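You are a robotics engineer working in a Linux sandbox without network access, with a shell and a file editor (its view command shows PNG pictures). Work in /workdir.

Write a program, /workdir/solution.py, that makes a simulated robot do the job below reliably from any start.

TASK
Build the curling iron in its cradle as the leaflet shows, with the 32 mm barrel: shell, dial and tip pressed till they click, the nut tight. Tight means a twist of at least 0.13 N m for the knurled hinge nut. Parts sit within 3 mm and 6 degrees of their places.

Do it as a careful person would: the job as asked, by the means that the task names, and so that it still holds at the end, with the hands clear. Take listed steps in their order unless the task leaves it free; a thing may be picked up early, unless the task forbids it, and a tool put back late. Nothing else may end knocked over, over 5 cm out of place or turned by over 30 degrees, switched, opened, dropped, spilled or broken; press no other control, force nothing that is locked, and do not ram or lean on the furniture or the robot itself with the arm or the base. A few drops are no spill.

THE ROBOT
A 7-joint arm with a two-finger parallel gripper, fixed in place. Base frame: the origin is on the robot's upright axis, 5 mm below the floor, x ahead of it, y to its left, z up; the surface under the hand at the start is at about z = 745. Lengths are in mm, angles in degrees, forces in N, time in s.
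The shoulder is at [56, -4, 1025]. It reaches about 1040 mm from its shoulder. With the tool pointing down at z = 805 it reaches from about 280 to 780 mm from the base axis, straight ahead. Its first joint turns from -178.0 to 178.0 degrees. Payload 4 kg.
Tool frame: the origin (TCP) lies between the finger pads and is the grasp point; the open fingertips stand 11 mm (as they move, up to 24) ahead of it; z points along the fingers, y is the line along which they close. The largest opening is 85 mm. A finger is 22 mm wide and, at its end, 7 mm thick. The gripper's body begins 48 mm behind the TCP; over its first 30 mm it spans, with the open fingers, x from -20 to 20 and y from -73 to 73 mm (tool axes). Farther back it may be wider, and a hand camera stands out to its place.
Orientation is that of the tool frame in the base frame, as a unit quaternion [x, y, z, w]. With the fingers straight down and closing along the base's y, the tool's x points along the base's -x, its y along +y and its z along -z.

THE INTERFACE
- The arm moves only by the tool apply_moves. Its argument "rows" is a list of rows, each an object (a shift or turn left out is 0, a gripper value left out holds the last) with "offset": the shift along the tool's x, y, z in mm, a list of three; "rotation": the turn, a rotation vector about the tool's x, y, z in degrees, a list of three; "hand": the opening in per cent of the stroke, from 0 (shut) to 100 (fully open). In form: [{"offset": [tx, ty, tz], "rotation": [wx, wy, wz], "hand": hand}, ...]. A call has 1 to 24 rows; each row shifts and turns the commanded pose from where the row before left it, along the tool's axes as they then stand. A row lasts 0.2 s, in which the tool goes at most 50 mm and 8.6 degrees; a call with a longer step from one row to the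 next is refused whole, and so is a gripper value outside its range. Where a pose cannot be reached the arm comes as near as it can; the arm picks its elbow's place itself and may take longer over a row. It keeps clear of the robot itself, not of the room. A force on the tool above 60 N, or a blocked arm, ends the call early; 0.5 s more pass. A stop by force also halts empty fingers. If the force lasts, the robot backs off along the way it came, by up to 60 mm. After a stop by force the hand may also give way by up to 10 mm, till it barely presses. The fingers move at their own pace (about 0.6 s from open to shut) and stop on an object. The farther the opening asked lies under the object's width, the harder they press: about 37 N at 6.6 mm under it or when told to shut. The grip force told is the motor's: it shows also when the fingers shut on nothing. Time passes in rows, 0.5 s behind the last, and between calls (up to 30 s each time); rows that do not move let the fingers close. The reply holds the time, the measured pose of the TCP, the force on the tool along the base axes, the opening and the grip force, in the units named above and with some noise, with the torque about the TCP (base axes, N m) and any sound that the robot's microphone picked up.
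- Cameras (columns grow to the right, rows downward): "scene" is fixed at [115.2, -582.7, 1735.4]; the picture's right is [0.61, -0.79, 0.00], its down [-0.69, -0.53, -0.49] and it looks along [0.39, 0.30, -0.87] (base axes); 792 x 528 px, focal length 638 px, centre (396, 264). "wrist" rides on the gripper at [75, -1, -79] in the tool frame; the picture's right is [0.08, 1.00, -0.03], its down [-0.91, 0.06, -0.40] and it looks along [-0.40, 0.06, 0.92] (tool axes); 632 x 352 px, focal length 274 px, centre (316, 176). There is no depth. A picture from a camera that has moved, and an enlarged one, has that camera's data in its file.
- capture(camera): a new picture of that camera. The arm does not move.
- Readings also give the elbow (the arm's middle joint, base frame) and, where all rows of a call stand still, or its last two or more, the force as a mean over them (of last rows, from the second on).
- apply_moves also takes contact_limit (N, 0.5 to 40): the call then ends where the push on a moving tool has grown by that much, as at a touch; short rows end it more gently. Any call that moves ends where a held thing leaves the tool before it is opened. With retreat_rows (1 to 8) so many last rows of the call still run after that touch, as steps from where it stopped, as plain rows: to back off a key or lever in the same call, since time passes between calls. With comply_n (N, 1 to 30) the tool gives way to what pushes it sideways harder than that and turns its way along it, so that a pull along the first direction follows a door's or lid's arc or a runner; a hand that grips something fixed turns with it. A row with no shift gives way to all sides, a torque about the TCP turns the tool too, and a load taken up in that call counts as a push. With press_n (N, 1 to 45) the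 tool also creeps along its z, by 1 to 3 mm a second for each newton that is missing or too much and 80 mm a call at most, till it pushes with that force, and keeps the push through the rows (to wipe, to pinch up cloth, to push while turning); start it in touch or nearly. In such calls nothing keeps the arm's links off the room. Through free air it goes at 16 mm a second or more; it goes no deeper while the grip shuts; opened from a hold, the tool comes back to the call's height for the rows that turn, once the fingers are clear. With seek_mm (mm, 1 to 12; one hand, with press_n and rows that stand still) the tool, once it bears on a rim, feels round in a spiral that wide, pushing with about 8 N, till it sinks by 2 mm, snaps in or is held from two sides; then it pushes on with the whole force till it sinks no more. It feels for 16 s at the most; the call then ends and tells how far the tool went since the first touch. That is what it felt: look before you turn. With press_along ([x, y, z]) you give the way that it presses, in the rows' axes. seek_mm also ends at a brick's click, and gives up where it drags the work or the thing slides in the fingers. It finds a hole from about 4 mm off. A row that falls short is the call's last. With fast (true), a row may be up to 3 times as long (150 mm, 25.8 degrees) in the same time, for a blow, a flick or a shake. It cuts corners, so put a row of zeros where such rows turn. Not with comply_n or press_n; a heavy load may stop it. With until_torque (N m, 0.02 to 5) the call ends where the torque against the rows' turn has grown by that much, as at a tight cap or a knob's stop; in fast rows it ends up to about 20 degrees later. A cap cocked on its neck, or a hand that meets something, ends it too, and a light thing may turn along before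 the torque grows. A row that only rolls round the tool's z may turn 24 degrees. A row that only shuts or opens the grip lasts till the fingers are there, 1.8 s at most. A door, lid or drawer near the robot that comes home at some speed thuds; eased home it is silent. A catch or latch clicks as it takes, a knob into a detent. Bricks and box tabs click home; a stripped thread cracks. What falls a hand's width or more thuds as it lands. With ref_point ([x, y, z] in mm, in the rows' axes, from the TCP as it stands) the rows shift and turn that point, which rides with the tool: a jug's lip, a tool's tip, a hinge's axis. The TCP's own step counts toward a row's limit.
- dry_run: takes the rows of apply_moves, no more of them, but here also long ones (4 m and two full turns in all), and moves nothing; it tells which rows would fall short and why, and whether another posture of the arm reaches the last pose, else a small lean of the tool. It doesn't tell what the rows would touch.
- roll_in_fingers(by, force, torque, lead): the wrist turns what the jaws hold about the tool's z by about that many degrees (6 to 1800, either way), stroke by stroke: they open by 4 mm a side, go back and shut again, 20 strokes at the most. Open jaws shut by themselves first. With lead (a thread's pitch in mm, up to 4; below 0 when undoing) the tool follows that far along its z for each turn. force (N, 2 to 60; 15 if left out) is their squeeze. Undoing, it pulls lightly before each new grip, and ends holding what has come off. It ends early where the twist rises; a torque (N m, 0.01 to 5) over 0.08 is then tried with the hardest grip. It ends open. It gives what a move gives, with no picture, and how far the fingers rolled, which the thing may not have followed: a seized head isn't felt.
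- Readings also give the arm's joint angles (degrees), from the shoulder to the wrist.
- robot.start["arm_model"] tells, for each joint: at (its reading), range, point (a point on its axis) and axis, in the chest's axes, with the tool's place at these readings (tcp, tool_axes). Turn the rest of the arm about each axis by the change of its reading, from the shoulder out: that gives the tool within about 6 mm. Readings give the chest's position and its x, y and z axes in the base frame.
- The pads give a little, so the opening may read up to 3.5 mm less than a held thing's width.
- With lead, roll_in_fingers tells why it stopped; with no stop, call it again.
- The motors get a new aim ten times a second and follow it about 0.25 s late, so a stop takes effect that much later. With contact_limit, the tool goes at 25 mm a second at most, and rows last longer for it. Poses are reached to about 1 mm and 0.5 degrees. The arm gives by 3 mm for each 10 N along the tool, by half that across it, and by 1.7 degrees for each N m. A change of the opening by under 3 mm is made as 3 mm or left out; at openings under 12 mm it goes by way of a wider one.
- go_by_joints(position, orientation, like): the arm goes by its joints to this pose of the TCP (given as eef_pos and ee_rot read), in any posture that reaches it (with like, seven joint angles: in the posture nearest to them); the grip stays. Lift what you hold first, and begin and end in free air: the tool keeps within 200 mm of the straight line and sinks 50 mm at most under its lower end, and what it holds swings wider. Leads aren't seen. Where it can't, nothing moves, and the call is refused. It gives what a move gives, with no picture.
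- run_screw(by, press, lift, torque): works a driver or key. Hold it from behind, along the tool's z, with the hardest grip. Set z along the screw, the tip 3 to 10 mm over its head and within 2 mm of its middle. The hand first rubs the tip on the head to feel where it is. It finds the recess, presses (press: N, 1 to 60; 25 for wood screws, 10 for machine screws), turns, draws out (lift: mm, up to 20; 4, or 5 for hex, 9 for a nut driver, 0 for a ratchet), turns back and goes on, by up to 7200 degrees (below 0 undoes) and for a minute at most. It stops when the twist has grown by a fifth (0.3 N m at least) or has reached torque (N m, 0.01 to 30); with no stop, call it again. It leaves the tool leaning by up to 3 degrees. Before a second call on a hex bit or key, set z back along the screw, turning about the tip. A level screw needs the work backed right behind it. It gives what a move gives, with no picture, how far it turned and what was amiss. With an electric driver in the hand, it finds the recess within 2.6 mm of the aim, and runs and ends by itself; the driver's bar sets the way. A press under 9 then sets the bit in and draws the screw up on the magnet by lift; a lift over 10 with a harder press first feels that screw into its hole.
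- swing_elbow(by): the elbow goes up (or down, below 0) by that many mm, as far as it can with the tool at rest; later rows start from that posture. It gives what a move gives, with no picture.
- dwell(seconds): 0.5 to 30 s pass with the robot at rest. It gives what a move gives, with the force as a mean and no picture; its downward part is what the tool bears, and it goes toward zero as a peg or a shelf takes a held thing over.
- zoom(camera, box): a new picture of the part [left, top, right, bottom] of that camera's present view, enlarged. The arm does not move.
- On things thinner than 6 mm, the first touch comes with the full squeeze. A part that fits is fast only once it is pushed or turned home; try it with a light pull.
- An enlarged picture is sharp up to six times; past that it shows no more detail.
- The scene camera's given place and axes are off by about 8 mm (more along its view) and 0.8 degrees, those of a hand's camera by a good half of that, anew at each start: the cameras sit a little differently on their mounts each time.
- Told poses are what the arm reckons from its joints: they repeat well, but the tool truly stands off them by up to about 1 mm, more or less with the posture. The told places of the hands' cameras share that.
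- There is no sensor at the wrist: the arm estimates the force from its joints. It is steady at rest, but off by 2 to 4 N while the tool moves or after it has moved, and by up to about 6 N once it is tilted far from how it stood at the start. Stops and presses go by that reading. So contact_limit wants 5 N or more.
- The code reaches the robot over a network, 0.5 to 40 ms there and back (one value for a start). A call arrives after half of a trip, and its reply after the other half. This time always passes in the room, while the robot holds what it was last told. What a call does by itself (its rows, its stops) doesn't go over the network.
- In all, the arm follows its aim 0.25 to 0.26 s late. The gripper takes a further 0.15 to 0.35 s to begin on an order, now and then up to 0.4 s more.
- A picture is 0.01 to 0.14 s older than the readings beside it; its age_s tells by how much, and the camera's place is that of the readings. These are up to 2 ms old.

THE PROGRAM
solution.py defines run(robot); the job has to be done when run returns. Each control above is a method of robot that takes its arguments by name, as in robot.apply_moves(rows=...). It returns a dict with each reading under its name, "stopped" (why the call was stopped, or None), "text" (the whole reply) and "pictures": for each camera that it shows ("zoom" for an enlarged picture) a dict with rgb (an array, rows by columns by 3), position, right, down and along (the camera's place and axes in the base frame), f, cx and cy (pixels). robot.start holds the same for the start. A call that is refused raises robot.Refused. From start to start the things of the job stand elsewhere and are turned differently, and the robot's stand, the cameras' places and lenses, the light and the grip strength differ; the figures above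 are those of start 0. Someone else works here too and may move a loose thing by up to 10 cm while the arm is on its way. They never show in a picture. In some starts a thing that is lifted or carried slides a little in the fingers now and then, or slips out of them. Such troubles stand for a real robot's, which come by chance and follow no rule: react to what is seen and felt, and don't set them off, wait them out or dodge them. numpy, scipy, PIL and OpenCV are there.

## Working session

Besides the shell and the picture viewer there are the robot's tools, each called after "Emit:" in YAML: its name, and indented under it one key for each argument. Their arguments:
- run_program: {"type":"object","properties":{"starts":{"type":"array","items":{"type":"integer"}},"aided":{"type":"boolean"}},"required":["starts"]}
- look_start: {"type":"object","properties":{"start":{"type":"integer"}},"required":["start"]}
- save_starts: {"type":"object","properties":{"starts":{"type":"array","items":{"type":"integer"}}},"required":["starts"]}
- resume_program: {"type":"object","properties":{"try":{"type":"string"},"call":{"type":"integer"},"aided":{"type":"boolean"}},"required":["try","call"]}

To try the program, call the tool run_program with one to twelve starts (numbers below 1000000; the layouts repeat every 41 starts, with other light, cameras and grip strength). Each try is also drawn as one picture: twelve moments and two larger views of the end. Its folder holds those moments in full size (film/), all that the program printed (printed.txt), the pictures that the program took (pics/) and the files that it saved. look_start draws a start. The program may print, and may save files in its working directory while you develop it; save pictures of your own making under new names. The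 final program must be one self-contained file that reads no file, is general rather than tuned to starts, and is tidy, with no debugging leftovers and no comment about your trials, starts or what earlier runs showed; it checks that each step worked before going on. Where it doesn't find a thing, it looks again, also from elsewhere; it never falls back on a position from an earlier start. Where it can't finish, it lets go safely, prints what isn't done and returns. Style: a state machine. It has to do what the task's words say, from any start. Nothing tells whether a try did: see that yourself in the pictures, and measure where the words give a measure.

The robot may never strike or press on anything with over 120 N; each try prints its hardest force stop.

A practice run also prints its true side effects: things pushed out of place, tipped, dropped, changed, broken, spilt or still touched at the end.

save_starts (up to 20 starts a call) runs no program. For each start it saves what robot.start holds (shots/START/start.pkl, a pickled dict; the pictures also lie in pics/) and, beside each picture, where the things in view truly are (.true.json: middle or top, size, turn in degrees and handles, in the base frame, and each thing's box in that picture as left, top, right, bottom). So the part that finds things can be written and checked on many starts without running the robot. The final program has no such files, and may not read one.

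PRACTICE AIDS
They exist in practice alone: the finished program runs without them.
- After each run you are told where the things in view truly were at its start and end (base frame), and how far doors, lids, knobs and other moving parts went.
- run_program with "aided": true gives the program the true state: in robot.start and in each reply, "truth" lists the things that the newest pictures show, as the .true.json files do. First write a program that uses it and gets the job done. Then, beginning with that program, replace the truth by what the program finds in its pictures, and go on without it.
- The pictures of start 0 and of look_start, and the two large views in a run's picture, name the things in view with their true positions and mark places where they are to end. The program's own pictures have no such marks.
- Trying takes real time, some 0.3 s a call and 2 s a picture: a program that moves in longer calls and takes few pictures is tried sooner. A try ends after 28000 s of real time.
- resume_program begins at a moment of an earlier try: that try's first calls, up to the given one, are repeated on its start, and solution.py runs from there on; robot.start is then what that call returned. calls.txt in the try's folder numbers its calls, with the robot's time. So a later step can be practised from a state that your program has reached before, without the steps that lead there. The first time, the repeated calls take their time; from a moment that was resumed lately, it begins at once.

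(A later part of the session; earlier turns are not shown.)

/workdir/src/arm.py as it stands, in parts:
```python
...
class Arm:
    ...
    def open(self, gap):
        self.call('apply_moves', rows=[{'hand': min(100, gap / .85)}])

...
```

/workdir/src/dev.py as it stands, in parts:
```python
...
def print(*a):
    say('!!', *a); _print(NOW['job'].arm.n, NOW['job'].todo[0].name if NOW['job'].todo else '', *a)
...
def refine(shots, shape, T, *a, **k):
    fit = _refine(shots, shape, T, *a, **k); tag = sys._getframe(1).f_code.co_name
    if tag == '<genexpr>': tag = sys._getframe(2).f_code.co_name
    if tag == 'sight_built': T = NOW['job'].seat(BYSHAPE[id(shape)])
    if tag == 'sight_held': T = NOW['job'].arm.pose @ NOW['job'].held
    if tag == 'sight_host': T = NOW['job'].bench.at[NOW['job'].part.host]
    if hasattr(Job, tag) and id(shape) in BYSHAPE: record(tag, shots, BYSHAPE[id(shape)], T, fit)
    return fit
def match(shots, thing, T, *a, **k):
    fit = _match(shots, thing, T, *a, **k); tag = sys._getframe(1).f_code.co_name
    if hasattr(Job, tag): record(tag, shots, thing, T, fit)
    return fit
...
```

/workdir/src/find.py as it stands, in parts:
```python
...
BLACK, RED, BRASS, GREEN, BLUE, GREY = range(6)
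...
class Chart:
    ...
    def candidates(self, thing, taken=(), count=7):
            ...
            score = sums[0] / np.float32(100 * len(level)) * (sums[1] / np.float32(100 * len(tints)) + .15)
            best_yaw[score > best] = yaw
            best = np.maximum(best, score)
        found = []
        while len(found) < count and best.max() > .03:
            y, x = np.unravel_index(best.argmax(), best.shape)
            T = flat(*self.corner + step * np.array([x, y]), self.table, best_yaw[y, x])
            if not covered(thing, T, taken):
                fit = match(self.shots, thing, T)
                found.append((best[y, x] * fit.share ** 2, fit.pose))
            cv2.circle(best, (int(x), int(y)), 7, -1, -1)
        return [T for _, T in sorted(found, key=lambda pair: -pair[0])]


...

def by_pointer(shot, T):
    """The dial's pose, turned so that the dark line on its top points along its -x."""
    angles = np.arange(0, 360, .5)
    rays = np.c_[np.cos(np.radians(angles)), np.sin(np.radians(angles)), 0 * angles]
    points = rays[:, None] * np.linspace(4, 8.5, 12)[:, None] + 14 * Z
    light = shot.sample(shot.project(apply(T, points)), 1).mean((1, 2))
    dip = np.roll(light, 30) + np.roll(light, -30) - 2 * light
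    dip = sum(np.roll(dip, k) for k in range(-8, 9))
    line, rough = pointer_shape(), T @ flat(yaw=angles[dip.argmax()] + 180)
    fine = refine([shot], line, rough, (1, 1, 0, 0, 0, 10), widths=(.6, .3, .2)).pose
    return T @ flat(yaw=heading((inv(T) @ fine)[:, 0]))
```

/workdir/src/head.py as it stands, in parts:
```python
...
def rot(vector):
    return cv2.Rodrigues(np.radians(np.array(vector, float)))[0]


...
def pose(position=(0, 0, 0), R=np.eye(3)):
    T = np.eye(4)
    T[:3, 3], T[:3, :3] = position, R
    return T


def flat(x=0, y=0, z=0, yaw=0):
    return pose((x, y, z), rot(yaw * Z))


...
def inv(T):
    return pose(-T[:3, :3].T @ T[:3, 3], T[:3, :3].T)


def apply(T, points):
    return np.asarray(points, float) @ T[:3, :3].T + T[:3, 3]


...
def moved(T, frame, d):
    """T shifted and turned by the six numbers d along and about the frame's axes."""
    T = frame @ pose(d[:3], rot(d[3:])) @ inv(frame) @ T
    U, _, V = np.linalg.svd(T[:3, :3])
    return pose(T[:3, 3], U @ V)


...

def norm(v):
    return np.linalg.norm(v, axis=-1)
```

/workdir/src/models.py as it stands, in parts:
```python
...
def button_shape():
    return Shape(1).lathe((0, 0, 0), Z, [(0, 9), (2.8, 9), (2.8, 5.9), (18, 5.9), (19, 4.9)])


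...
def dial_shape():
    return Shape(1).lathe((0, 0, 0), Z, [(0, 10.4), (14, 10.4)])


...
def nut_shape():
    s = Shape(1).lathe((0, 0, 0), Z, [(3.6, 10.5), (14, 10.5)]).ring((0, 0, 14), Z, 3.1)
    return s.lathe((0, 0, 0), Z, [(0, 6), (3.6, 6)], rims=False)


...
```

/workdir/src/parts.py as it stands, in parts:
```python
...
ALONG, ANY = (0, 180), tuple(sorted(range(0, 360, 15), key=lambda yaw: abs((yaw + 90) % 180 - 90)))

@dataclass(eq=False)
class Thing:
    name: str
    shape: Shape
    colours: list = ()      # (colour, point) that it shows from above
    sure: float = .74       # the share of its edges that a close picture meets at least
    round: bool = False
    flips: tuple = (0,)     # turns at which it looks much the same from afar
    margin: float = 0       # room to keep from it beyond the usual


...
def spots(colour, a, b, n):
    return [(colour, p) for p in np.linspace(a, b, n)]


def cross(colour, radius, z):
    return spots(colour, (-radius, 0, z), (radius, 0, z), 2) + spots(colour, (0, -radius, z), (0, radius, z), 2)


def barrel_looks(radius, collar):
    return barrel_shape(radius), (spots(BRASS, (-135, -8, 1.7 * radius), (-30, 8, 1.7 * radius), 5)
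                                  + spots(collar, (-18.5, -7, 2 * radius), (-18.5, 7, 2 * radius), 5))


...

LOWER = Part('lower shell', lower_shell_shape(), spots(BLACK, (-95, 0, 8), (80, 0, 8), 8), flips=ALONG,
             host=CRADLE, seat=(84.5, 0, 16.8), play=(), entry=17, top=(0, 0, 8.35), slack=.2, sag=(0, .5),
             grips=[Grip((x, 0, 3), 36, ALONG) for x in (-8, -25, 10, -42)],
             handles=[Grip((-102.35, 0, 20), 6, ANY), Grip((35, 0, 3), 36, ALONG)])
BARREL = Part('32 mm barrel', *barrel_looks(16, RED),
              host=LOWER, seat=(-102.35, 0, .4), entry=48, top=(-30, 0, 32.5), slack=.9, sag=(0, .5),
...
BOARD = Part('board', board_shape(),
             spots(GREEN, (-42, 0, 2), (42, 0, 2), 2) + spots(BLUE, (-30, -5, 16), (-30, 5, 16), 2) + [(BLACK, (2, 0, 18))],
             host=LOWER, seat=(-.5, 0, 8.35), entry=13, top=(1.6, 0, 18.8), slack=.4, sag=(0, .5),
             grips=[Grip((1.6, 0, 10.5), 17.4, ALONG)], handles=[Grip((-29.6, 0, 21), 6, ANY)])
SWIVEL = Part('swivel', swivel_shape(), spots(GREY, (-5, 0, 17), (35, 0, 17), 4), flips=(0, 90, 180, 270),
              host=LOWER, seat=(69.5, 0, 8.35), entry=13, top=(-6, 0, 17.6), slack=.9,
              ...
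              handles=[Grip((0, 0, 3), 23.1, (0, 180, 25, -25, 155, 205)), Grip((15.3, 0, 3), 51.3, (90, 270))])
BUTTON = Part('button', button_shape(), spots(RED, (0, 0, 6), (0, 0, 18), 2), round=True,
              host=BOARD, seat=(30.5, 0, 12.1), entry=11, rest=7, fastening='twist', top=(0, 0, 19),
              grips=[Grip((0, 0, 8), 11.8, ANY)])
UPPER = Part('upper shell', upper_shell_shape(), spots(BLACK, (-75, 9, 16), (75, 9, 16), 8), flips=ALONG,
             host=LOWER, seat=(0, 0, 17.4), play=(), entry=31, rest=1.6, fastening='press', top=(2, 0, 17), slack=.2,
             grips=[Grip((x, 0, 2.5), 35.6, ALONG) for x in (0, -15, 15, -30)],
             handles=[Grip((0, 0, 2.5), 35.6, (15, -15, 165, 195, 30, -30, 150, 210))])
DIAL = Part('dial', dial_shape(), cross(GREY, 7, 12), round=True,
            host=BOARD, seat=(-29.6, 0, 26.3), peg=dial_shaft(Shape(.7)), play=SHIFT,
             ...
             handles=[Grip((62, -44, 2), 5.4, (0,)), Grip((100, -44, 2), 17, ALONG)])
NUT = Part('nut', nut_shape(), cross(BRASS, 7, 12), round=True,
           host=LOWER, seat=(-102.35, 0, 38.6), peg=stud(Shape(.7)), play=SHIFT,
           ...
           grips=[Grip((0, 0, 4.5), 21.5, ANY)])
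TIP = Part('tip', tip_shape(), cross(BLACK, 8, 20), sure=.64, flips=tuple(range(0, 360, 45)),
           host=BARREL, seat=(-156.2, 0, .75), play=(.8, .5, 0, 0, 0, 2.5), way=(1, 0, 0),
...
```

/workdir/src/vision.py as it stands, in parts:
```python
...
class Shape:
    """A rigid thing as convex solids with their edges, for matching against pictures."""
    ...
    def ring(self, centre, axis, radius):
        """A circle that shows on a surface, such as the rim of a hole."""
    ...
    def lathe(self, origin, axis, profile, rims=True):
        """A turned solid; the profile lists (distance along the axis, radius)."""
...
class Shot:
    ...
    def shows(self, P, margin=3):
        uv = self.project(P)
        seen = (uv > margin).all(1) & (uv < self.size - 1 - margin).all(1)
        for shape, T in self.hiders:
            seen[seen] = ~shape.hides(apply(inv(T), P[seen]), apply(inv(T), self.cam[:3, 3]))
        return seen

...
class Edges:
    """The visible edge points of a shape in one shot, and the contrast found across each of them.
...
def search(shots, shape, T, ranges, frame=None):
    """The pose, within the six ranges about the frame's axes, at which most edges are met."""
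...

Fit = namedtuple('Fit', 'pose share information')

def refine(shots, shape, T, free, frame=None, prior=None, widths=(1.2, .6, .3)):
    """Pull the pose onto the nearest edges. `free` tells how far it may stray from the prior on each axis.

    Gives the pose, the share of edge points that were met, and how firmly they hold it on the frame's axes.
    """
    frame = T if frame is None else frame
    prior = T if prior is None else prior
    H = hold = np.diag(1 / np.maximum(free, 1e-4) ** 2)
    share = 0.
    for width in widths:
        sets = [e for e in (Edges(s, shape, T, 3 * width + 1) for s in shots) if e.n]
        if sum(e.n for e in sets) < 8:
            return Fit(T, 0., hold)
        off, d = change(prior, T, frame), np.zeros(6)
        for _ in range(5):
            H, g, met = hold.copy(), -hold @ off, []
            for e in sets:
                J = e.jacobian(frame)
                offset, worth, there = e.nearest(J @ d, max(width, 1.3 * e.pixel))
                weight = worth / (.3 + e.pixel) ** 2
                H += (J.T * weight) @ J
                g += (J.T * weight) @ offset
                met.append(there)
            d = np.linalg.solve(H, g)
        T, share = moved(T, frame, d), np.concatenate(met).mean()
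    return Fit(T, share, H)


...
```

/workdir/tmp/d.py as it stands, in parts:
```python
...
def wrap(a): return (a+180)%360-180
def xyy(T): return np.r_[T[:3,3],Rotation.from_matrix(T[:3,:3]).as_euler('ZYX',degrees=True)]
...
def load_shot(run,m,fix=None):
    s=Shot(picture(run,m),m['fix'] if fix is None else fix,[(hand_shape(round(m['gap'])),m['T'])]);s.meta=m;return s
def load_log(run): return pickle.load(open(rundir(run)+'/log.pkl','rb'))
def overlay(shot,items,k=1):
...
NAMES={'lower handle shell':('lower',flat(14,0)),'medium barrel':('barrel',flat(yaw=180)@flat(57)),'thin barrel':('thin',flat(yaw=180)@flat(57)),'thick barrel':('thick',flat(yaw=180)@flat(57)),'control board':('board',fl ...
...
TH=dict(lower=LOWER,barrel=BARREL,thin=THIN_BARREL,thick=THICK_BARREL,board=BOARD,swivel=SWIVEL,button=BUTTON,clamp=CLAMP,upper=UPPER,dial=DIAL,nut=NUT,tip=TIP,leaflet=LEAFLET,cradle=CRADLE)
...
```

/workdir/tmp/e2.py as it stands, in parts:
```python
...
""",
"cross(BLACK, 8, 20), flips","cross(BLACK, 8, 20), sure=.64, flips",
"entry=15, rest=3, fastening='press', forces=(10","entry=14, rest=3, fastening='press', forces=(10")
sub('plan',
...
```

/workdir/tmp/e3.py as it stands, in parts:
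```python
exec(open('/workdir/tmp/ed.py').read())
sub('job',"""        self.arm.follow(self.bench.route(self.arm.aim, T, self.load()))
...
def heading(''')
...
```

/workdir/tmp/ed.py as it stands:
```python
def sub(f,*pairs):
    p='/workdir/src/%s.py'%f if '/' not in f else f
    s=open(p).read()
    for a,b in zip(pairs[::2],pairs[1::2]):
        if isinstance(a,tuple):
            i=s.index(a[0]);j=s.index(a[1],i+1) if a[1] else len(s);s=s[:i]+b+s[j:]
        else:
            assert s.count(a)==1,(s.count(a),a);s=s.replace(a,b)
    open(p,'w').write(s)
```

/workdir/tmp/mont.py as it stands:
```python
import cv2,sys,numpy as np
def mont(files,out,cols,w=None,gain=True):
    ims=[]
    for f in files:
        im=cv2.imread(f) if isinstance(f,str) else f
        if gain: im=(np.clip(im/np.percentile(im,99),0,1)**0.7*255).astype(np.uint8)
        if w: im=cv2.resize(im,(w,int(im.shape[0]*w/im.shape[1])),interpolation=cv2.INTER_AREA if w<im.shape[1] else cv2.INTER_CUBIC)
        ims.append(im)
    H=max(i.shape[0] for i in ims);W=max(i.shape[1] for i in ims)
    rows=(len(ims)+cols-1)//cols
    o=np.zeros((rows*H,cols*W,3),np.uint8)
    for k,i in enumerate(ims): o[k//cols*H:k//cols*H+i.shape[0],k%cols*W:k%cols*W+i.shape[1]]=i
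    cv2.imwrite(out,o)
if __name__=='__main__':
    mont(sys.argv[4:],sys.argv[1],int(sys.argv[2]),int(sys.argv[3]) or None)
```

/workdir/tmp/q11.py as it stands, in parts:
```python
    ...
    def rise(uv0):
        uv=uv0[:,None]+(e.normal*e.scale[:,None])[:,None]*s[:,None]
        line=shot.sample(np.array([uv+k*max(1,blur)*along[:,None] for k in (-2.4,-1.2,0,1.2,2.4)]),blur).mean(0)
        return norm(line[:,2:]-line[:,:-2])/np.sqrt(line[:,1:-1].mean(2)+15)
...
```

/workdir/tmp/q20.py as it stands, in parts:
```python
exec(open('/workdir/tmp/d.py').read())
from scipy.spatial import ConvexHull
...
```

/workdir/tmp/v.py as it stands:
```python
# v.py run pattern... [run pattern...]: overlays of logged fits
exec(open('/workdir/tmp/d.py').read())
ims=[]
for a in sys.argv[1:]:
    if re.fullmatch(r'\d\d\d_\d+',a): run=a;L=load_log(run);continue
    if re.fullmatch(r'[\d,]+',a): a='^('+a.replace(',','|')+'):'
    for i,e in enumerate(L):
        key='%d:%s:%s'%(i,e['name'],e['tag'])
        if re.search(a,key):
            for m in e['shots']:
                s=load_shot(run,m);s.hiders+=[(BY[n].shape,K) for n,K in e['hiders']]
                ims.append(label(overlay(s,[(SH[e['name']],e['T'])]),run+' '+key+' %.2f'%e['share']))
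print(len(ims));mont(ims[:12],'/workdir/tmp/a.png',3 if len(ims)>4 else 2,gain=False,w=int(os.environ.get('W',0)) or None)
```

```bash
cd /workdir && cp -r src src_bak3 && cat > tmp/e4.py <<'E'
exec(open('/workdir/tmp/ed.py').read())
sub('head',"def norm(v):",'''def tilt(T):
    return np.degrees(np.arccos(np.clip(T[2, 2], -1, 1)))


def norm(v):''')
sub('vision',"'pose share information')","'pose share count information')",
"the share of edge points that were met, and how firmly they hold it on the frame's axes.","the share of the edge points that were met, their count, and how firmly they hold it.",
"return Fit(T, 0., hold)","return Fit(T, 0., 0, hold)",
"    share = 0.\n","",
"""        T, share = moved(T, frame, d), np.concatenate(met).mean()
    return Fit(T, share, H)""","""        T, met = moved(T, frame, d), np.concatenate(met)
    return Fit(T, met.mean(), len(met), H)""")
sub('find',
"fit = match(self.shots, thing, T)","fit = match(self.shots, thing, thing.flipped(T))",
("def match(shots","def by_pointer"),
'''def match(shots, thing, poses):
    """The best fit of a thing that rests within a few mm of one of these poses; the first is the likeliest."""
    shots = [s for s in shots if s.shows(apply(poses[0], thing.shape.cloud)).mean() > .15]
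    shots = sorted(shots, key=lambda s: norm((s.cam - poses[0])[:3, 3]) / s.f)[:3]
    fits = []
    for T in poses:
        level = flat(*T[:3, 3], heading(T[:, 0]))
        turn = 0 if thing.spins(T) else 280 / max(16, norm(thing.shape.hull[:, :2]).max())
        T = search(shots, thing.shape, T, (7, 6, 0, 0, 0, turn), level)
        fits.append(refine(shots, thing.shape, T, (3, 3, .2, 0, 0, turn), level))
    return max(fits, key=lambda fit: fit.share + .03 * (fit is fits[0]) + .3 * np.log(fit.count * fit.share + 1))


''')
sub('models',"""    return Shape(1).lathe((0, 0, 0), Z, [(0, 10.4), (14, 10.4)])""","""    return Shape(1).lathe((0, 0, 0), Z, [(0, 10.4), (14, 10.4)]).ring((0, 0, 0), Z, 3.3)""",
"(18, 5.9), (19, 4.9)])","(18, 5.9), (19, 4.9)]).ring((0, 0, 0), Z, 2.1)",
"[(0, 6), (3.6, 6)], rims=False)","[(0, 6), (3.6, 6)]).ring((0, 0, 0), Z, 3.1)")
sub('parts',
("    round: bool = False","\n\n@dataclass(eq=False)\nclass Part"),
'''    axis: tuple = (0, 0, 0)     # about which it is round
    flips: tuple = (0,)     # turns at which it looks much the same from afar
    faces: tuple = ()       # (roll, pitch) of the other ways in which it may lie
    margin: float = 0       # room to keep from it beyond the usual

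    def spins(self, T):
        """Whether it looks the same from all sides at this pose."""
        return abs(T[2, :3] @ self.axis) > .9

    @property
    def round(self):
        return self.spins(np.eye(4))

    def middle(self, T):
        """The level frame under the middle of the thing at this pose."""
        hull = self.shape.hull
        return flat(*apply(T, (hull.min(0) + hull.max(0)) / 2)[:2], apply(T, hull)[:, 2].min(), heading(T[:, 0]))

    def flipped(self, T):
        return [moved(T, self.middle(T), (0, 0, 0, 0, 0, yaw)) for yaw in (self.flips if tilt(T) < 20 else ALONG)]

    def tumbled(self, T):
        """The poses on other faces in which it may lie at the place of this upright pose."""
        poses, small = [], norm(self.shape.hull).max() < 50
        for roll, pitch in self.faces:
            face = pose(R=rot(pitch * Y) @ rot(roll * X))
            face = pose(-self.middle(face)[:3, 3]) @ face
            step = 360 if self.spins(face) else 30 if small else 180
            poses += [self.middle(T) @ flat(0, y, 0, yaw) @ face
                      for yaw in range(0, 360, step) for y in ((0,) if small else (-6, 6))]
        return poses
''',
"spots(BLACK, (-95, 0, 8), (80, 0, 8), 8), flips=ALONG,","spots(BLACK, (-95, 0, 8), (80, 0, 8), 8),\n             flips=ALONG, faces=((90, 0), (-90, 0), (180, 10)),",
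"*barrel_looks(16, RED),","*barrel_looks(16, RED), faces=[(roll, 0) for roll in (60, -60, 115, -115, 180)],",
"[(BLACK, (2, 0, 18))],\n","[(BLACK, (2, 0, 18))],\n             faces=((100, 0), (-100, 0)),\n",
"4), flips=(0, 90, 180, 270),","4),\n              flips=(0, 90, 180, 270), faces=((90, 6), (0, -90)),",
"(0, 0, 18), 2), round=True,","(0, 0, 18), 2), axis=(0, 0, 1), faces=((101.5, 0), (180, 0)),",
"(75, 9, 16), 8), flips=ALONG,","(75, 9, 16), 8),\n             flips=ALONG, faces=((90, 0), (-90, 0), (180, 0)),",
"cross(GREY, 7, 12), round=True,","cross(GREY, 7, 12), axis=(0, 0, 1), faces=((90, 0), (180, 0)),",
"cross(BRASS, 7, 12), round=True,","cross(BRASS, 7, 12), axis=(0, 0, 1), faces=((90, 0), (180, 0)),",
"sure=.64, flips=tuple(range(0, 360, 45)),","sure=.64,\n           axis=(1, 0, 0), flips=tuple(range(0, 360, 45)), faces=((0, 90), (0, -90)),")
E
python3 tmp/e4.py && cat > tmp/q17.py <<'E'
exec(open('/workdir/tmp/d.py').read())
RUNS=[os.path.basename(d).replace('_start','_') for d in sorted(glob.glob('runs/03[1-5]_*')) if os.path.exists(d+'/log.pkl')][int(sys.argv[1])::2]
TRUE={TH[v[0]].name:(k,v[1]) for k,v in NAMES.items()}
R={};tt={}
for run in RUNS:
    for i,e in enumerate(load_log(run)):
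        if e['tag']=='locate':
            name=e['name'];th=BY[name];n,off=TRUE[name];t=[t for t in e['truth'] or [] if t['name']==n]
            if not t or norm((e['T']@inv(off))[:2,3]-t[0]['centre'][:2])>6: continue
            shots=[load_shot(run,m) for m in e['shots']]
            for s in shots: s.hiders+=[(BY[n].shape,K) for n,K in e['hiders']]
            t0=time.time();f=match(shots,th,th.flipped(e['T0'])+th.tumbled(e['T0']));tt[name]=round(time.time()-t0,1);K=f.pose@inv(off)
            if abs(tilt(f.pose)-(t[0]['tilt'] if name=='dial' else 0))>5 or norm(K[:2,3]-t[0]['centre'][:2])>6 or name in('upper shell','lower shell','swivel') and abs(wrap(heading(K[:,0])-t[0]['yaw']))>10 or name=='tip' and abs(wrap(heading(f.pose[:,0])-heading(e['T'][:,0])))>10:
                g=match(shots,th,[e['T']]);print(run,i,name,xyy(inv(e['T'])@f.pose).round(),'%.2f %d vs %.2f %d'%(f.share,f.count,g.share,g.count))
print(tt)
E
(python3 tmp/q17.py 0 > tmp/o1 2>&1 & python3 tmp/q17.py 1 > tmp/o2 2>&1; wait); cat tmp/o1 tmp/o2 | tail -40
```

```text
033_0 6 lower shell [ -0.  -0.   0. 180.  -0.  -0.] 0.83 917 vs 0.99 877
035_50 6 lower shell [  0.   0.  -0. 180.  -0.  -0.] 0.83 833 vs 0.94 860
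{'32 mm barrel': 1.2, '38 mm barrel': 0.1, '25 mm barrel': 0.1, 'board': 0.4, 'clamp': 0.1, 'lower shell': 2.2, 'upper shell': 0.8, 'button': 0.5, 'nut': 0.5, 'tip': 0.4, 'dial': 0.4, 'swivel': 1.4}
031_14 6 lower shell [ -0.  -0.   0. 180.   0.  -0.] 0.80 860 vs 0.90 853
031_14 11 dial [  0.  -0.  14.   0.  -0. 180.] 0.71 122 vs 0.70 101
033_11 14 swivel [  0.  -0.  -0. 180.   0.   0.] 0.43 243 vs 0.85 231
033_8 10 lower shell [  -0.   -0.    0. -180.   -0.   -0.] 0.82 925 vs 0.97 888
034_15 6 lower shell [ -0.   0.   0. 180.   0.   0.] 0.79 856 vs 0.95 823
034_8 10 lower shell [  -0.   -0.    0. -180.   -0.   -0.] 0.82 925 vs 0.97 890
034_8 27 lower shell [ -0.   0.   0. 180.  -0.  -0.] 0.81 919 vs 0.94 878
035_49 6 lower shell [ -0.  -0.   0. 180.  -0.  -0.] 0.79 916 vs 0.97 880
035_53 7 upper shell [  0.   3.  17.  -0.  -0. 180.] 0.78 327 vs 0.72 316
{'32 mm barrel': 1.2, '38 mm barrel': 0.1, '25 mm barrel': 0.1, 'board': 0.4, 'clamp': 0.1, 'lower shell': 1.6, 'upper shell': 1.0, 'button': 0.5, 'nut': 0.5, 'tip': 0.4, 'dial': 0.4, 'swivel': 1.4}
```

```bash
cd /workdir && W=560 python3 tmp/v.py 031_14 11 035_53 7
```

```text
3
```

View /workdir/tmp/a.png

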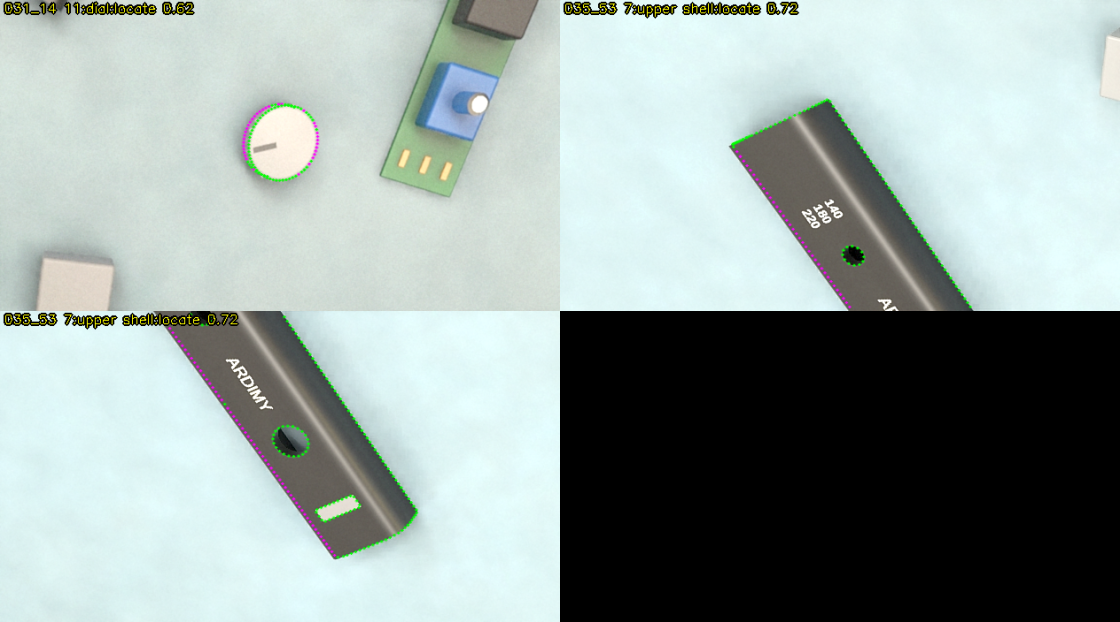

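```bash
cd /workdir && cat > tmp/q21.py <<'E'
exec(open('/workdir/tmp/d.py').read())
RUNS=[os.path.basename(d).replace('_start','_') for d in sorted(glob.glob('runs/03[3-5]_*')) if os.path.exists(d+'/log.pkl')]
out=[]
for run in RUNS:
    if run=='034_8': continue
    for i,e in enumerate(load_log(run)):
        if e['name']=='upper shell' and e['tag'] in('locate','sight_built') and e['share']>.7:
            for m in e['shots']:
                s=load_shot(run,m);s.hiders+=[(BY[n].shape,K) for n,K in e['hiders']];T=e['T']
                E=Edges(s,UPPER.shape,T,3)
                if not E.n: continue
                P=apply(inv(T),E.P);eye=apply(inv(T),s.cam[:3,3]);g=E.grad@T[:3,:3]
                for k in(-1,1):
                    sel=(abs(P[:,0])<80)&(k*P[:,1]>10.7)&(P[:,2]>9.7)
                    if sel.sum()>15:
                        sg=np.sign(k*g[sel,1].mean());prof=E.rise[sel].mean(0);o=(prof.argmax()-E.half)*E.step*sg/norm(g[sel]).mean()
                        a=np.degrees(np.arctan2(P[sel,2].mean()-9.6,abs(P[sel,1].mean())-10.6));out.append((a,o,e['tag']=='locate'))
out=np.array(out)
for far in(1,0):
  for a in range(0,60,5):
    o=out[(out[:,0]>=a)&(out[:,0]<a+5)&(out[:,2]==far),1]
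    if len(o): print(far,a,len(o),np.percentile(o,[20,50,80]))
E
python3 tmp/q21.py; grep -n 'built upper' runs/035_start53/log.txt | head -2
```

```text
1 0 4 [-0.33 -0.31 -0.3 ]
1 5 8 [-0.42 -0.26 -0.16]
1 10 8 [-0.37 -0.27 -0.17]
1 15 11 [-0.35 -0.32 -0.18]
1 20 4 [-0.34  0.    0.42]
1 25 5 [-0.37 -0.33 -0.2 ]
1 30 4 [-0.74 -0.58 -0.48]
1 35 2 [1.01 1.03 1.06]
0 0 102 [0.   0.22 0.34]
0 5 70 [-0. -0.  0.]
0 10 118 [0.   0.12 0.24]
0 20 28 [0.05 0.12 0.32]
0 25 160 [0.12 0.37 0.87]
180:   #98 sight_built upper shell 4 0.89 [-0.28 -0.19  1.87 -0.9   0.65 -0.43]
181:   #99 sight_built upper shell 4 0.89 [-0.28 -0.19  1.87 -0.91  0.65 -0.43]
```

```bash
cd /workdir && ls && cat build.sh && wc -l src/*.py src_bak3/*.py && cat src/head.py src/vision.py
```

```text
build.sh
data
old
pics
runs
shots
solution.py
src
src_bak1
src_bak2
src_bak3
start0
tmp
#!/bin/sh
cd /workdir/src && cat head.py vision.py models.py find.py parts.py arm.py plan.py job.py "$@" > ../solution.py
   194 src/arm.py
    92 src/dev.py
   129 src/find.py
    86 src/head.py
   522 src/job.py
   142 src/models.py
   136 src/parts.py
   149 src/plan.py
   324 src/vision.py
   194 src_bak3/arm.py
    92 src_bak3/dev.py
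   126 src_bak3/find.py
    82 src_bak3/head.py
   522 src_bak3/job.py
   142 src_bak3/models.py
   103 src_bak3/parts.py
   149 src_bak3/plan.py
   325 src_bak3/vision.py
  3509 total
"""Builds a curling iron in its cradle, part by part, in the order of the leaflet.

Lengths are in mm, angles in degrees, forces in N. A pose is a 4 x 4 matrix.
"""
from collections import namedtuple
from dataclasses import dataclass
from functools import cached_property, lru_cache
from itertools import chain, cycle, product

import cv2
import numpy as np
from scipy.optimize import least_squares
from scipy.spatial.transform import Rotation

# ---------------------------------------------------------------- poses

X, Y, Z = np.eye(3)


def rot(vector):
    return cv2.Rodrigues(np.radians(np.array(vector, float)))[0]


def rotvec(R):
    return Rotation.from_matrix(R).as_rotvec(degrees=True)


def pose(position=(0, 0, 0), R=np.eye(3)):
    T = np.eye(4)
    T[:3, 3], T[:3, :3] = position, R
    return T


def flat(x=0, y=0, z=0, yaw=0):
    return pose((x, y, z), rot(yaw * Z))


def down(position, yaw, pitch=0, roll=0):
    """A tool pose with the fingers down and the camera's side toward the yaw."""
    return pose(position, rot(yaw * Z) @ rot(180 * X) @ rot(pitch * Y) @ rot(roll * X))


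def inv(T):
    return pose(-T[:3, :3].T @ T[:3, 3], T[:3, :3].T)


def apply(T, points):
    return np.asarray(points, float) @ T[:3, :3].T + T[:3, 3]


def raised(T, height):
    return flat(z=height) @ T


def moved(T, frame, d):
    """T shifted and turned by the six numbers d along and about the frame's axes."""
    T = frame @ pose(d[:3], rot(d[3:])) @ inv(frame) @ T
    U, _, V = np.linalg.svd(T[:3, :3])
    return pose(T[:3, 3], U @ V)


def change(A, B, frame=None):
    """The six numbers that move A onto B, along and about the frame's axes."""
    frame = A if frame is None else frame
    D = inv(frame) @ B @ inv(A) @ frame
    return np.r_[D[:3, 3], rotvec(D[:3, :3])]


def straight(A, B, step, turn=8):
    """Poses from A to B, no more than a step and a turn apart."""
    d = change(A, B)
    n = max(1, int(np.ceil(norm(d[:3]) / step)), int(np.ceil(norm(d[3:]) / turn)))
    return [moved(A, A, d * (i + 1) / n) for i in range(n)]


def heading(vector):
    return np.degrees(np.arctan2(vector[1], vector[0]))


def tilt(T):
    return np.degrees(np.arccos(np.clip(T[2, 2], -1, 1)))


def norm(v):
    return np.linalg.norm(v, axis=-1)


# ---------------------------------------------------------------- shapes

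class Shape:
    """A rigid thing as convex solids with their edges, for matching against pictures."""

    def __init__(self, spacing=2.0):
        self.spacing = spacing
        self.solids, self.cones, self.corners = [], [], []
        self.points, self.tangents, self.sides = [], [], []
        self.ready = False

    def _edge(self, a, b, n1, n2):
        length = norm(b - a)
        if length > 1.4:
            n = max(1, int(length / self.spacing + .37))
            self.points += list(a + np.outer((np.arange(n) + .5) / n, b - a))
            self.tangents += [(b - a) / length] * n
            self.sides += [(n1, n2)] * n

    def prism(self, outline, lo, hi, axis=2, at=np.eye(4), edges=True):
        """A convex outline, drawn out from lo to hi along one axis."""
        ends = [apply(at, np.insert(np.array(outline, float), axis, h, 1)) for h in (lo, hi)]
        up, middle = at[:3, axis], ends[0].mean(0)
        normals = np.cross(np.roll(ends[0], -1, 0) - ends[0], up)
        normals /= norm(normals)[:, None]
        normals *= np.sign((ends[0][0] - middle) @ normals[0])
        planes = [np.r_[n, n @ p] for n, p in zip(normals, ends[0])]
        self.solids.append(np.array(planes + [np.r_[-up, -up @ ends[0][0]], np.r_[up, up @ ends[1][0]]]))
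        self.corners += [*ends[0], *ends[1]]
        for i in range(len(normals) if edges else 0):
            self._edge(ends[0][i], ends[1][i], normals[i], normals[i - 1])
            for end, n in zip(ends, (-up, up)):
                self._edge(end[i - 1], end[i], normals[i - 1], n)
        return self

    def box(self, x0, x1, y0, y1, z0, z1, **more):
        x0, x1, y0, y1 = *sorted((x0, x1)), *sorted((y0, y1))
        return self.prism([(x0, y0), (x1, y0), (x1, y1), (x0, y1)], z0, z1, **more)

    def ring(self, centre, axis, radius):
        """A circle that shows on a surface, such as the rim of a hole."""
        u, v = across(np.array(axis, float))
        n = max(12, int(2 * np.pi * radius / self.spacing + .37))
        for a in np.arange(n) * 2 * np.pi / n:
            self.points.append(np.array(centre) + radius * (np.cos(a) * u + np.sin(a) * v))
            self.tangents.append(np.cos(a) * v - np.sin(a) * u)
            self.sides.append((np.zeros(3), np.zeros(3)))
        return self

    def line(self, *points):
        """A chain of edges that show on a surface."""
            self._edge(np.array(a, float), np.array(b, float), np.zeros(3), np.zeros(3))
        return self

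    def mark(self, x0, x1, y0, y1, z):
        return self.line((x0, y0, z), (x1, y0, z), (x1, y1, z), (x0, y1, z), (x0, y0, z))

    def lathe(self, origin, axis, profile, rims=True):
        """A turned solid; the profile lists (distance along the axis, radius)."""
        origin, axis = np.array(origin, float), np.array(axis, float) / norm(axis)
        u, v = across(axis)
        a = np.arange(12) * np.pi / 6
        radial = np.outer(np.cos(a), u) + np.outer(np.sin(a), v)
        for (h0, r0), (h1, r1) in zip(profile, profile[1:]):
            if h1 > h0:
                normals = radial * (h1 - h0) + axis * (r0 - r1)
                normals /= norm(normals)[:, None]
                foot = origin + h0 * axis
                offsets = np.sum(normals * (foot + .965 * r0 * radial), 1)
                caps = [np.r_[-axis, -axis @ foot], np.r_[axis, axis @ foot + h1 - h0]]
                self.solids.append(np.vstack([np.c_[normals, offsets], caps]))
                self.cones.append((origin, axis, h0, r0, h1, r1))
        for h, r in profile:
            self.corners += list(origin + h * axis + r * radial)
            if rims:
                self.ring(origin + h * axis, axis, r)
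        return self

    def rod(self, a, b, radius):
        d = np.subtract(b, a)
        return self.lathe(a, d, [(0, radius), (norm(d), radius)], rims=False)

    def _finish(self):
        """Pack the solids, and drop edges that lie in a flat joint of two of them."""
        self.planes = np.tile([0., 0, 0, 1e6], (len(self.solids), max(map(len, self.solids)), 1))
        for slot, planes in zip(self.planes, self.solids):
            slot[:len(planes)] = planes
        self.corners, self.ready = np.array(self.corners), True
        self.points, self.tangents = np.reshape(self.points, (-1, 3)), np.reshape(self.tangents, (-1, 3))
        n1, n2 = np.reshape(self.sides, (-1, 2, 3)).transpose(1, 0, 2)
        lean = np.sum(n1 * n2, 1)[:, None]
        back1, back2 = n2 - lean * n1, n1 - lean * n2
        beyond = [self.distance(self.points + .2 * d) < 0 for d in (back1 - .5 * n1, back2 - .5 * n2, n1 + n2)]
        self.keep = ~((beyond[0] ^ beyond[1]) & ~beyond[2]) & (lean[:, 0] < .9)

    @property
    def hull(self):
        """The corners of all solids."""
        if not self.ready:
            self._finish()
        return self.corners

    @cached_property
    def cloud(self):
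        """Points on all corners and along the edges."""
        return np.vstack([self.hull, self.edges(1e4 * (Z + .01))[0][::3]])

    def distance(self, P):
        """How far these points lie outside the shape, at least; below 0 they lie inside."""
        if not self.ready:
            self._finish()
        beyond = P @ self.planes[..., :3].reshape(-1, 3).T - self.planes[..., 3].ravel()
        return beyond.reshape(len(P), *self.planes.shape[:2]).max(2).min(1)

    def hides(self, P, eye):
        """Which of these points the shape hides from the eye (all in the shape's frame)."""
        if not self.ready:
            self._finish()
        N = self.planes[..., :3].reshape(-1, 3).astype(np.float32)
        room = (self.planes[..., 3].ravel() - .12 - N @ eye).astype(np.float32)
        rate = (P - eye).astype(np.float32) @ N.T
        rate[rate == 0] = 1e-9
        t = (room / rate).reshape(len(P), *self.planes.shape[:2])
        leaving = (rate > 0).reshape(t.shape)
        return (np.where(leaving, 0, t).max(2) < np.where(leaving, t, 1).min(2)).any(1)

    def edges(self, eye):
        """Points and directions of all sharp edges and of the outlines seen from the eye."""
        if not self.ready:
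            self._finish()
        P, D = [self.points[self.keep]], [self.tangents[self.keep]]
        for origin, axis, h0, r0, h1, r1 in self.cones:
            h = (eye - origin) @ axis
            u = eye - origin - h * axis
            c = (r0 + (r1 - r0) * (h - h0) / (h1 - h0)) / max(norm(u), 1e-6)
            if abs(c) < .95:
                u /= norm(u)
                n = max(1, int((h1 - h0) / self.spacing + .37))
                for side in (-1, 1):
                    w = c * u + side * np.sqrt(1 - c * c) * np.cross(axis, u)
                    a, b = origin + h0 * axis + r0 * w, origin + h1 * axis + r1 * w
                    P.append(a + np.outer((np.arange(n) + .5) / n, b - a))
                    D.append(np.tile((b - a) / norm(b - a), (n, 1)))
        return np.vstack(P), np.vstack(D)


def across(axis):
    u = np.cross(axis, (1, 0, 0) if abs(axis[0]) < .8 else (0, 1, 0))
    u /= norm(u)
    return u, np.cross(axis, u)


# ---------------------------------------------------------------- pictures and matching

def camera_of(picture):
    axes = np.array([picture['right'], picture['down'], picture['along']]).T
    return pose(picture['position'], Rotation.from_matrix(axes).as_matrix())


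class Shot:
    """A picture with its camera; `hiders` lists (shape, pose) of what may stand in the way."""

    def __init__(self, picture, fix=np.eye(4), hiders=()):
        self.rgb = np.asarray(picture['rgb'])
        self.told = camera_of(picture)
        self.cam = self.told @ fix
        self.f, self.centre = picture['f'], np.array([picture['cx'], picture['cy']]) - .5
        self.size = np.array(self.rgb.shape[1::-1])
        self.hiders = list(hiders)

    def project(self, P):
        Q = apply(inv(self.cam), P)
        return self.centre + self.f * Q[..., :2] / np.maximum(Q[..., 2:], 1)

    def shows(self, P, margin=3):
        uv = self.project(P)
        seen = (uv > margin).all(1) & (uv < self.size - 1 - margin).all(1)
        for shape, T in self.hiders:
            seen[seen] = ~shape.hides(apply(inv(T), P[seen]), apply(inv(T), self.cam[:3, 3]))
        return seen

    def sample(self, uv, blur):
        """The colours at these pixels, in the picture blurred by so many pixels."""
        where = np.float32(uv).reshape(-1, *uv.shape[-2:])
        picture = cv2.GaussianBlur(np.float32(self.rgb), (0, 0), blur)
        return cv2.remap(picture, where, None, cv2.INTER_LINEAR, borderMode=cv2.BORDER_REPLICATE).reshape(*uv.shape[:-1], 3)


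class Edges:
    """The visible edge points of a shape in one shot, and the contrast found across each of them.

    Offsets are in mm at the point's distance. `grad` is the offset's change for a shift of the point.
    """

    def __init__(self, shot, shape, T, reach, most=600):
        eye = apply(inv(T), shot.cam[:3, 3])
        P, D = shape.edges(eye)
        index = np.flatnonzero(shot.shows(apply(T, P)))
        index = index[::max(1, len(index) // (2 * most))]
        index = index[~shape.hides(P[index], eye)]
        ray = P[index] - eye
        index = index[norm(np.cross(ray, D[index])) > .2 * norm(ray)]
        self.index, self.n = index, len(index)
        self.P, D = apply(T, P[index]), D[index] @ T[:3, :3].T
        self.uv = shot.project(self.P)
        along = shot.project(self.P + .1 * D) - self.uv
        along /= norm(along)[:, None]
        self.normal = along[:, ::-1] * (1, -1)
        Q = apply(inv(shot.cam), self.P)
        self.grad = np.c_[self.normal, -np.sum(self.normal * Q[:, :2], 1) / Q[:, 2]] @ shot.cam[:3, :3].T
        self.scale = shot.f / Q[:, 2]
        self.pixel = 1 / np.median(self.scale) if self.n else 1.
        self.step = max(self.pixel / 2, reach / 24)
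        self.half = int(np.ceil(reach / self.step)) + 2
        self.rise = self.contrast = np.zeros((self.n, 2 * self.half + 1), np.float32)
        if self.n:
            s = np.arange(-self.half - 1, self.half + 2) * self.step
            uv = self.uv[:, None] + (self.normal * self.scale[:, None])[:, None] * s[:, None]
            blur = max(.5, .7 * self.step / self.pixel)
            side_by_side = [uv + k * max(1, blur) * along[:, None] for k in (-2.4, -1.2, 0, 1.2, 2.4)]
            line = shot.sample(np.array(side_by_side), blur).mean(0)
            self.rise = norm(line[:, 2:] - line[:, :-2]) / np.sqrt(line[:, 1:-1].mean(2) + 15)
            self.contrast = self.rise / max(2.5 * np.percentile(self.rise, 30), .12)

    def jacobian(self, frame):
        """Offsets per mm and per degree of the shape's motion along and about the frame's axes."""
        turn = np.cross(self.P - frame[:3, 3], self.grad) * np.pi / 180
        return np.c_[self.grad @ frame[:3, :3], turn @ frame[:3, :3]]

    def peaks(self):
        """The contrast where it stands out from its surroundings, scaled to 0..1."""
        around = cv2.blur(self.contrast, (9, 1), borderType=cv2.BORDER_REPLICATE)
        return np.maximum(self.contrast - around, 0) / (self.contrast + 1.5)

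    def nearest(self, expected, width):
        """The best edge near the expected offset of each point: its offset, its weight, and if it plainly lies there."""
        c = self.contrast
        left, mid, right = c[:, :-2], c[:, 1:-1], c[:, 2:]
        top = (mid >= left) & (mid > right) & (mid > 1)
        fraction = .5 * (left - right) / np.where(top, left - 2 * mid + right, -1e9)
        offset = (np.arange(1 - self.half, self.half) + fraction) * self.step
        worth = top * mid / (mid + 3) * np.exp(-.5 * ((offset - np.reshape(expected, (-1, 1))) / width) ** 2)
        best = np.arange(self.n), worth.argmax(1)
        met = (worth[best] > .2) & (abs(offset[best] - expected) < .28 + 1.2 * self.pixel) & (self.rise[:, 1:-1][best] > .33)
        return offset[best], worth[best], met


def search(shots, shape, T, ranges, frame=None):
    """The pose, within the six ranges about the frame's axes, at which most edges are met."""
    frame = T if frame is None else frame
    ranges = np.array(ranges, float)
    lever = np.r_[1, 1, 1, [norm(np.ptp(shape.hull, axis=0)) / 2 * np.pi / 180] * 3]
    reach = min(norm((ranges * lever)[:3]) + (ranges * lever)[3:].max(), 30)
    sets = [e for e in (Edges(s, shape, T, reach, 400 // len(shots)) for s in shots) if e.n]
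    if not sets:
        return T
    step = 1.3 * np.mean([e.step for e in sets])
    while np.prod(2 * np.ceil(ranges * lever / step) + 1) > 30000:
        step *= 1.1
    axes = [np.linspace(-r, r, 2 * int(np.ceil(r * k / step)) + 1) for r, k in zip(ranges, lever)]
    grid = np.stack(np.meshgrid(*axes), -1).reshape(-1, 6).astype(np.float32)
    total = np.zeros(len(grid))
    for e in sets:
        worth = cv2.GaussianBlur(e.peaks(), (7, 1), .5 * step / e.step)
        worth[:, [0, -1]] = 0
        for row, J in zip(worth, (e.jacobian(frame) / e.step).astype(np.float32)):
            total += row.take((grid @ J + e.half + .5).astype(np.int32), mode='clip')
    return moved(T, frame, grid[total.argmax()].astype(float))


Fit = namedtuple('Fit', 'pose share count information')


def refine(shots, shape, T, free, frame=None, prior=None, widths=(1.2, .6, .3)):
    """Pull the pose onto the nearest edges. `free` tells how far it may stray from the prior on each axis.

    Gives the pose, the share of the edge points that were met, their count, and how firmly they hold it.
    """
    frame = T if frame is None else frame
    prior = T if prior is None else prior
    H = hold = np.diag(1 / np.maximum(free, 1e-4) ** 2)
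    for width in widths:
        sets = [e for e in (Edges(s, shape, T, 3 * width + 1) for s in shots) if e.n]
        if sum(e.n for e in sets) < 8:
            return Fit(T, 0., 0, hold)
        off, d = change(prior, T, frame), np.zeros(6)
        for _ in range(5):
            H, g, met = hold.copy(), -hold @ off, []
            for e in sets:
                J = e.jacobian(frame)
                offset, worth, there = e.nearest(J @ d, max(width, 1.3 * e.pixel))
                weight = worth / (.3 + e.pixel) ** 2
                H += (J.T * weight) @ J
                g += (J.T * weight) @ offset
                met.append(there)
            d = np.linalg.solve(H, g)
        T, met = moved(T, frame, d), np.concatenate(met)
    return Fit(T, met.mean(), len(met), H)


def calibrate(shots, shape, T, fix):
    """How the camera truly sits on the hand, from shots of one level thing taken from all sides.

    Gives the thing's pose, the camera's correction and the share of edge points that were met.
    """
    def misfit(v):
        true = moved(T, T, np.r_[v[6:9], 0, 0, v[9]])
        rows = [weight @ change(fit.pose, moved(true, shot.cam, -v[:6]), T)
                for shot, fit, weight in zip(shots, fits, weights)]
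        return np.r_[np.ravel(rows), (change(np.eye(4), fix) + v[:6]) / (6, 6, 6, .6, .6, .6)]

    for reach in (12, 3, 0):
        fits = []
        for shot in shots:
            shot.cam = shot.told @ fix
            start = search([shot], shape, T, reach * np.array([1, 1, .7, 0, 0, .1])) if reach else T
            fits.append(refine([shot], shape, start, (9, 9, 9, 1, 1, 1), T))
        spreads = [np.linalg.inv(fit.information) + np.diag([.3, .3, .3, .03, .03, .03]) ** 2 for fit in fits]
        weights = [np.linalg.cholesky(np.linalg.inv(spread)).T for spread in spreads]
        v = least_squares(misfit, np.zeros(10), loss='soft_l1', f_scale=2).x
        T, fix = moved(T, T, np.r_[v[6:9], 0, 0, v[9]]), fix @ pose(v[:3], rot(v[3:6]))
    return T, fix, np.median([fit.share for fit in fits])
```

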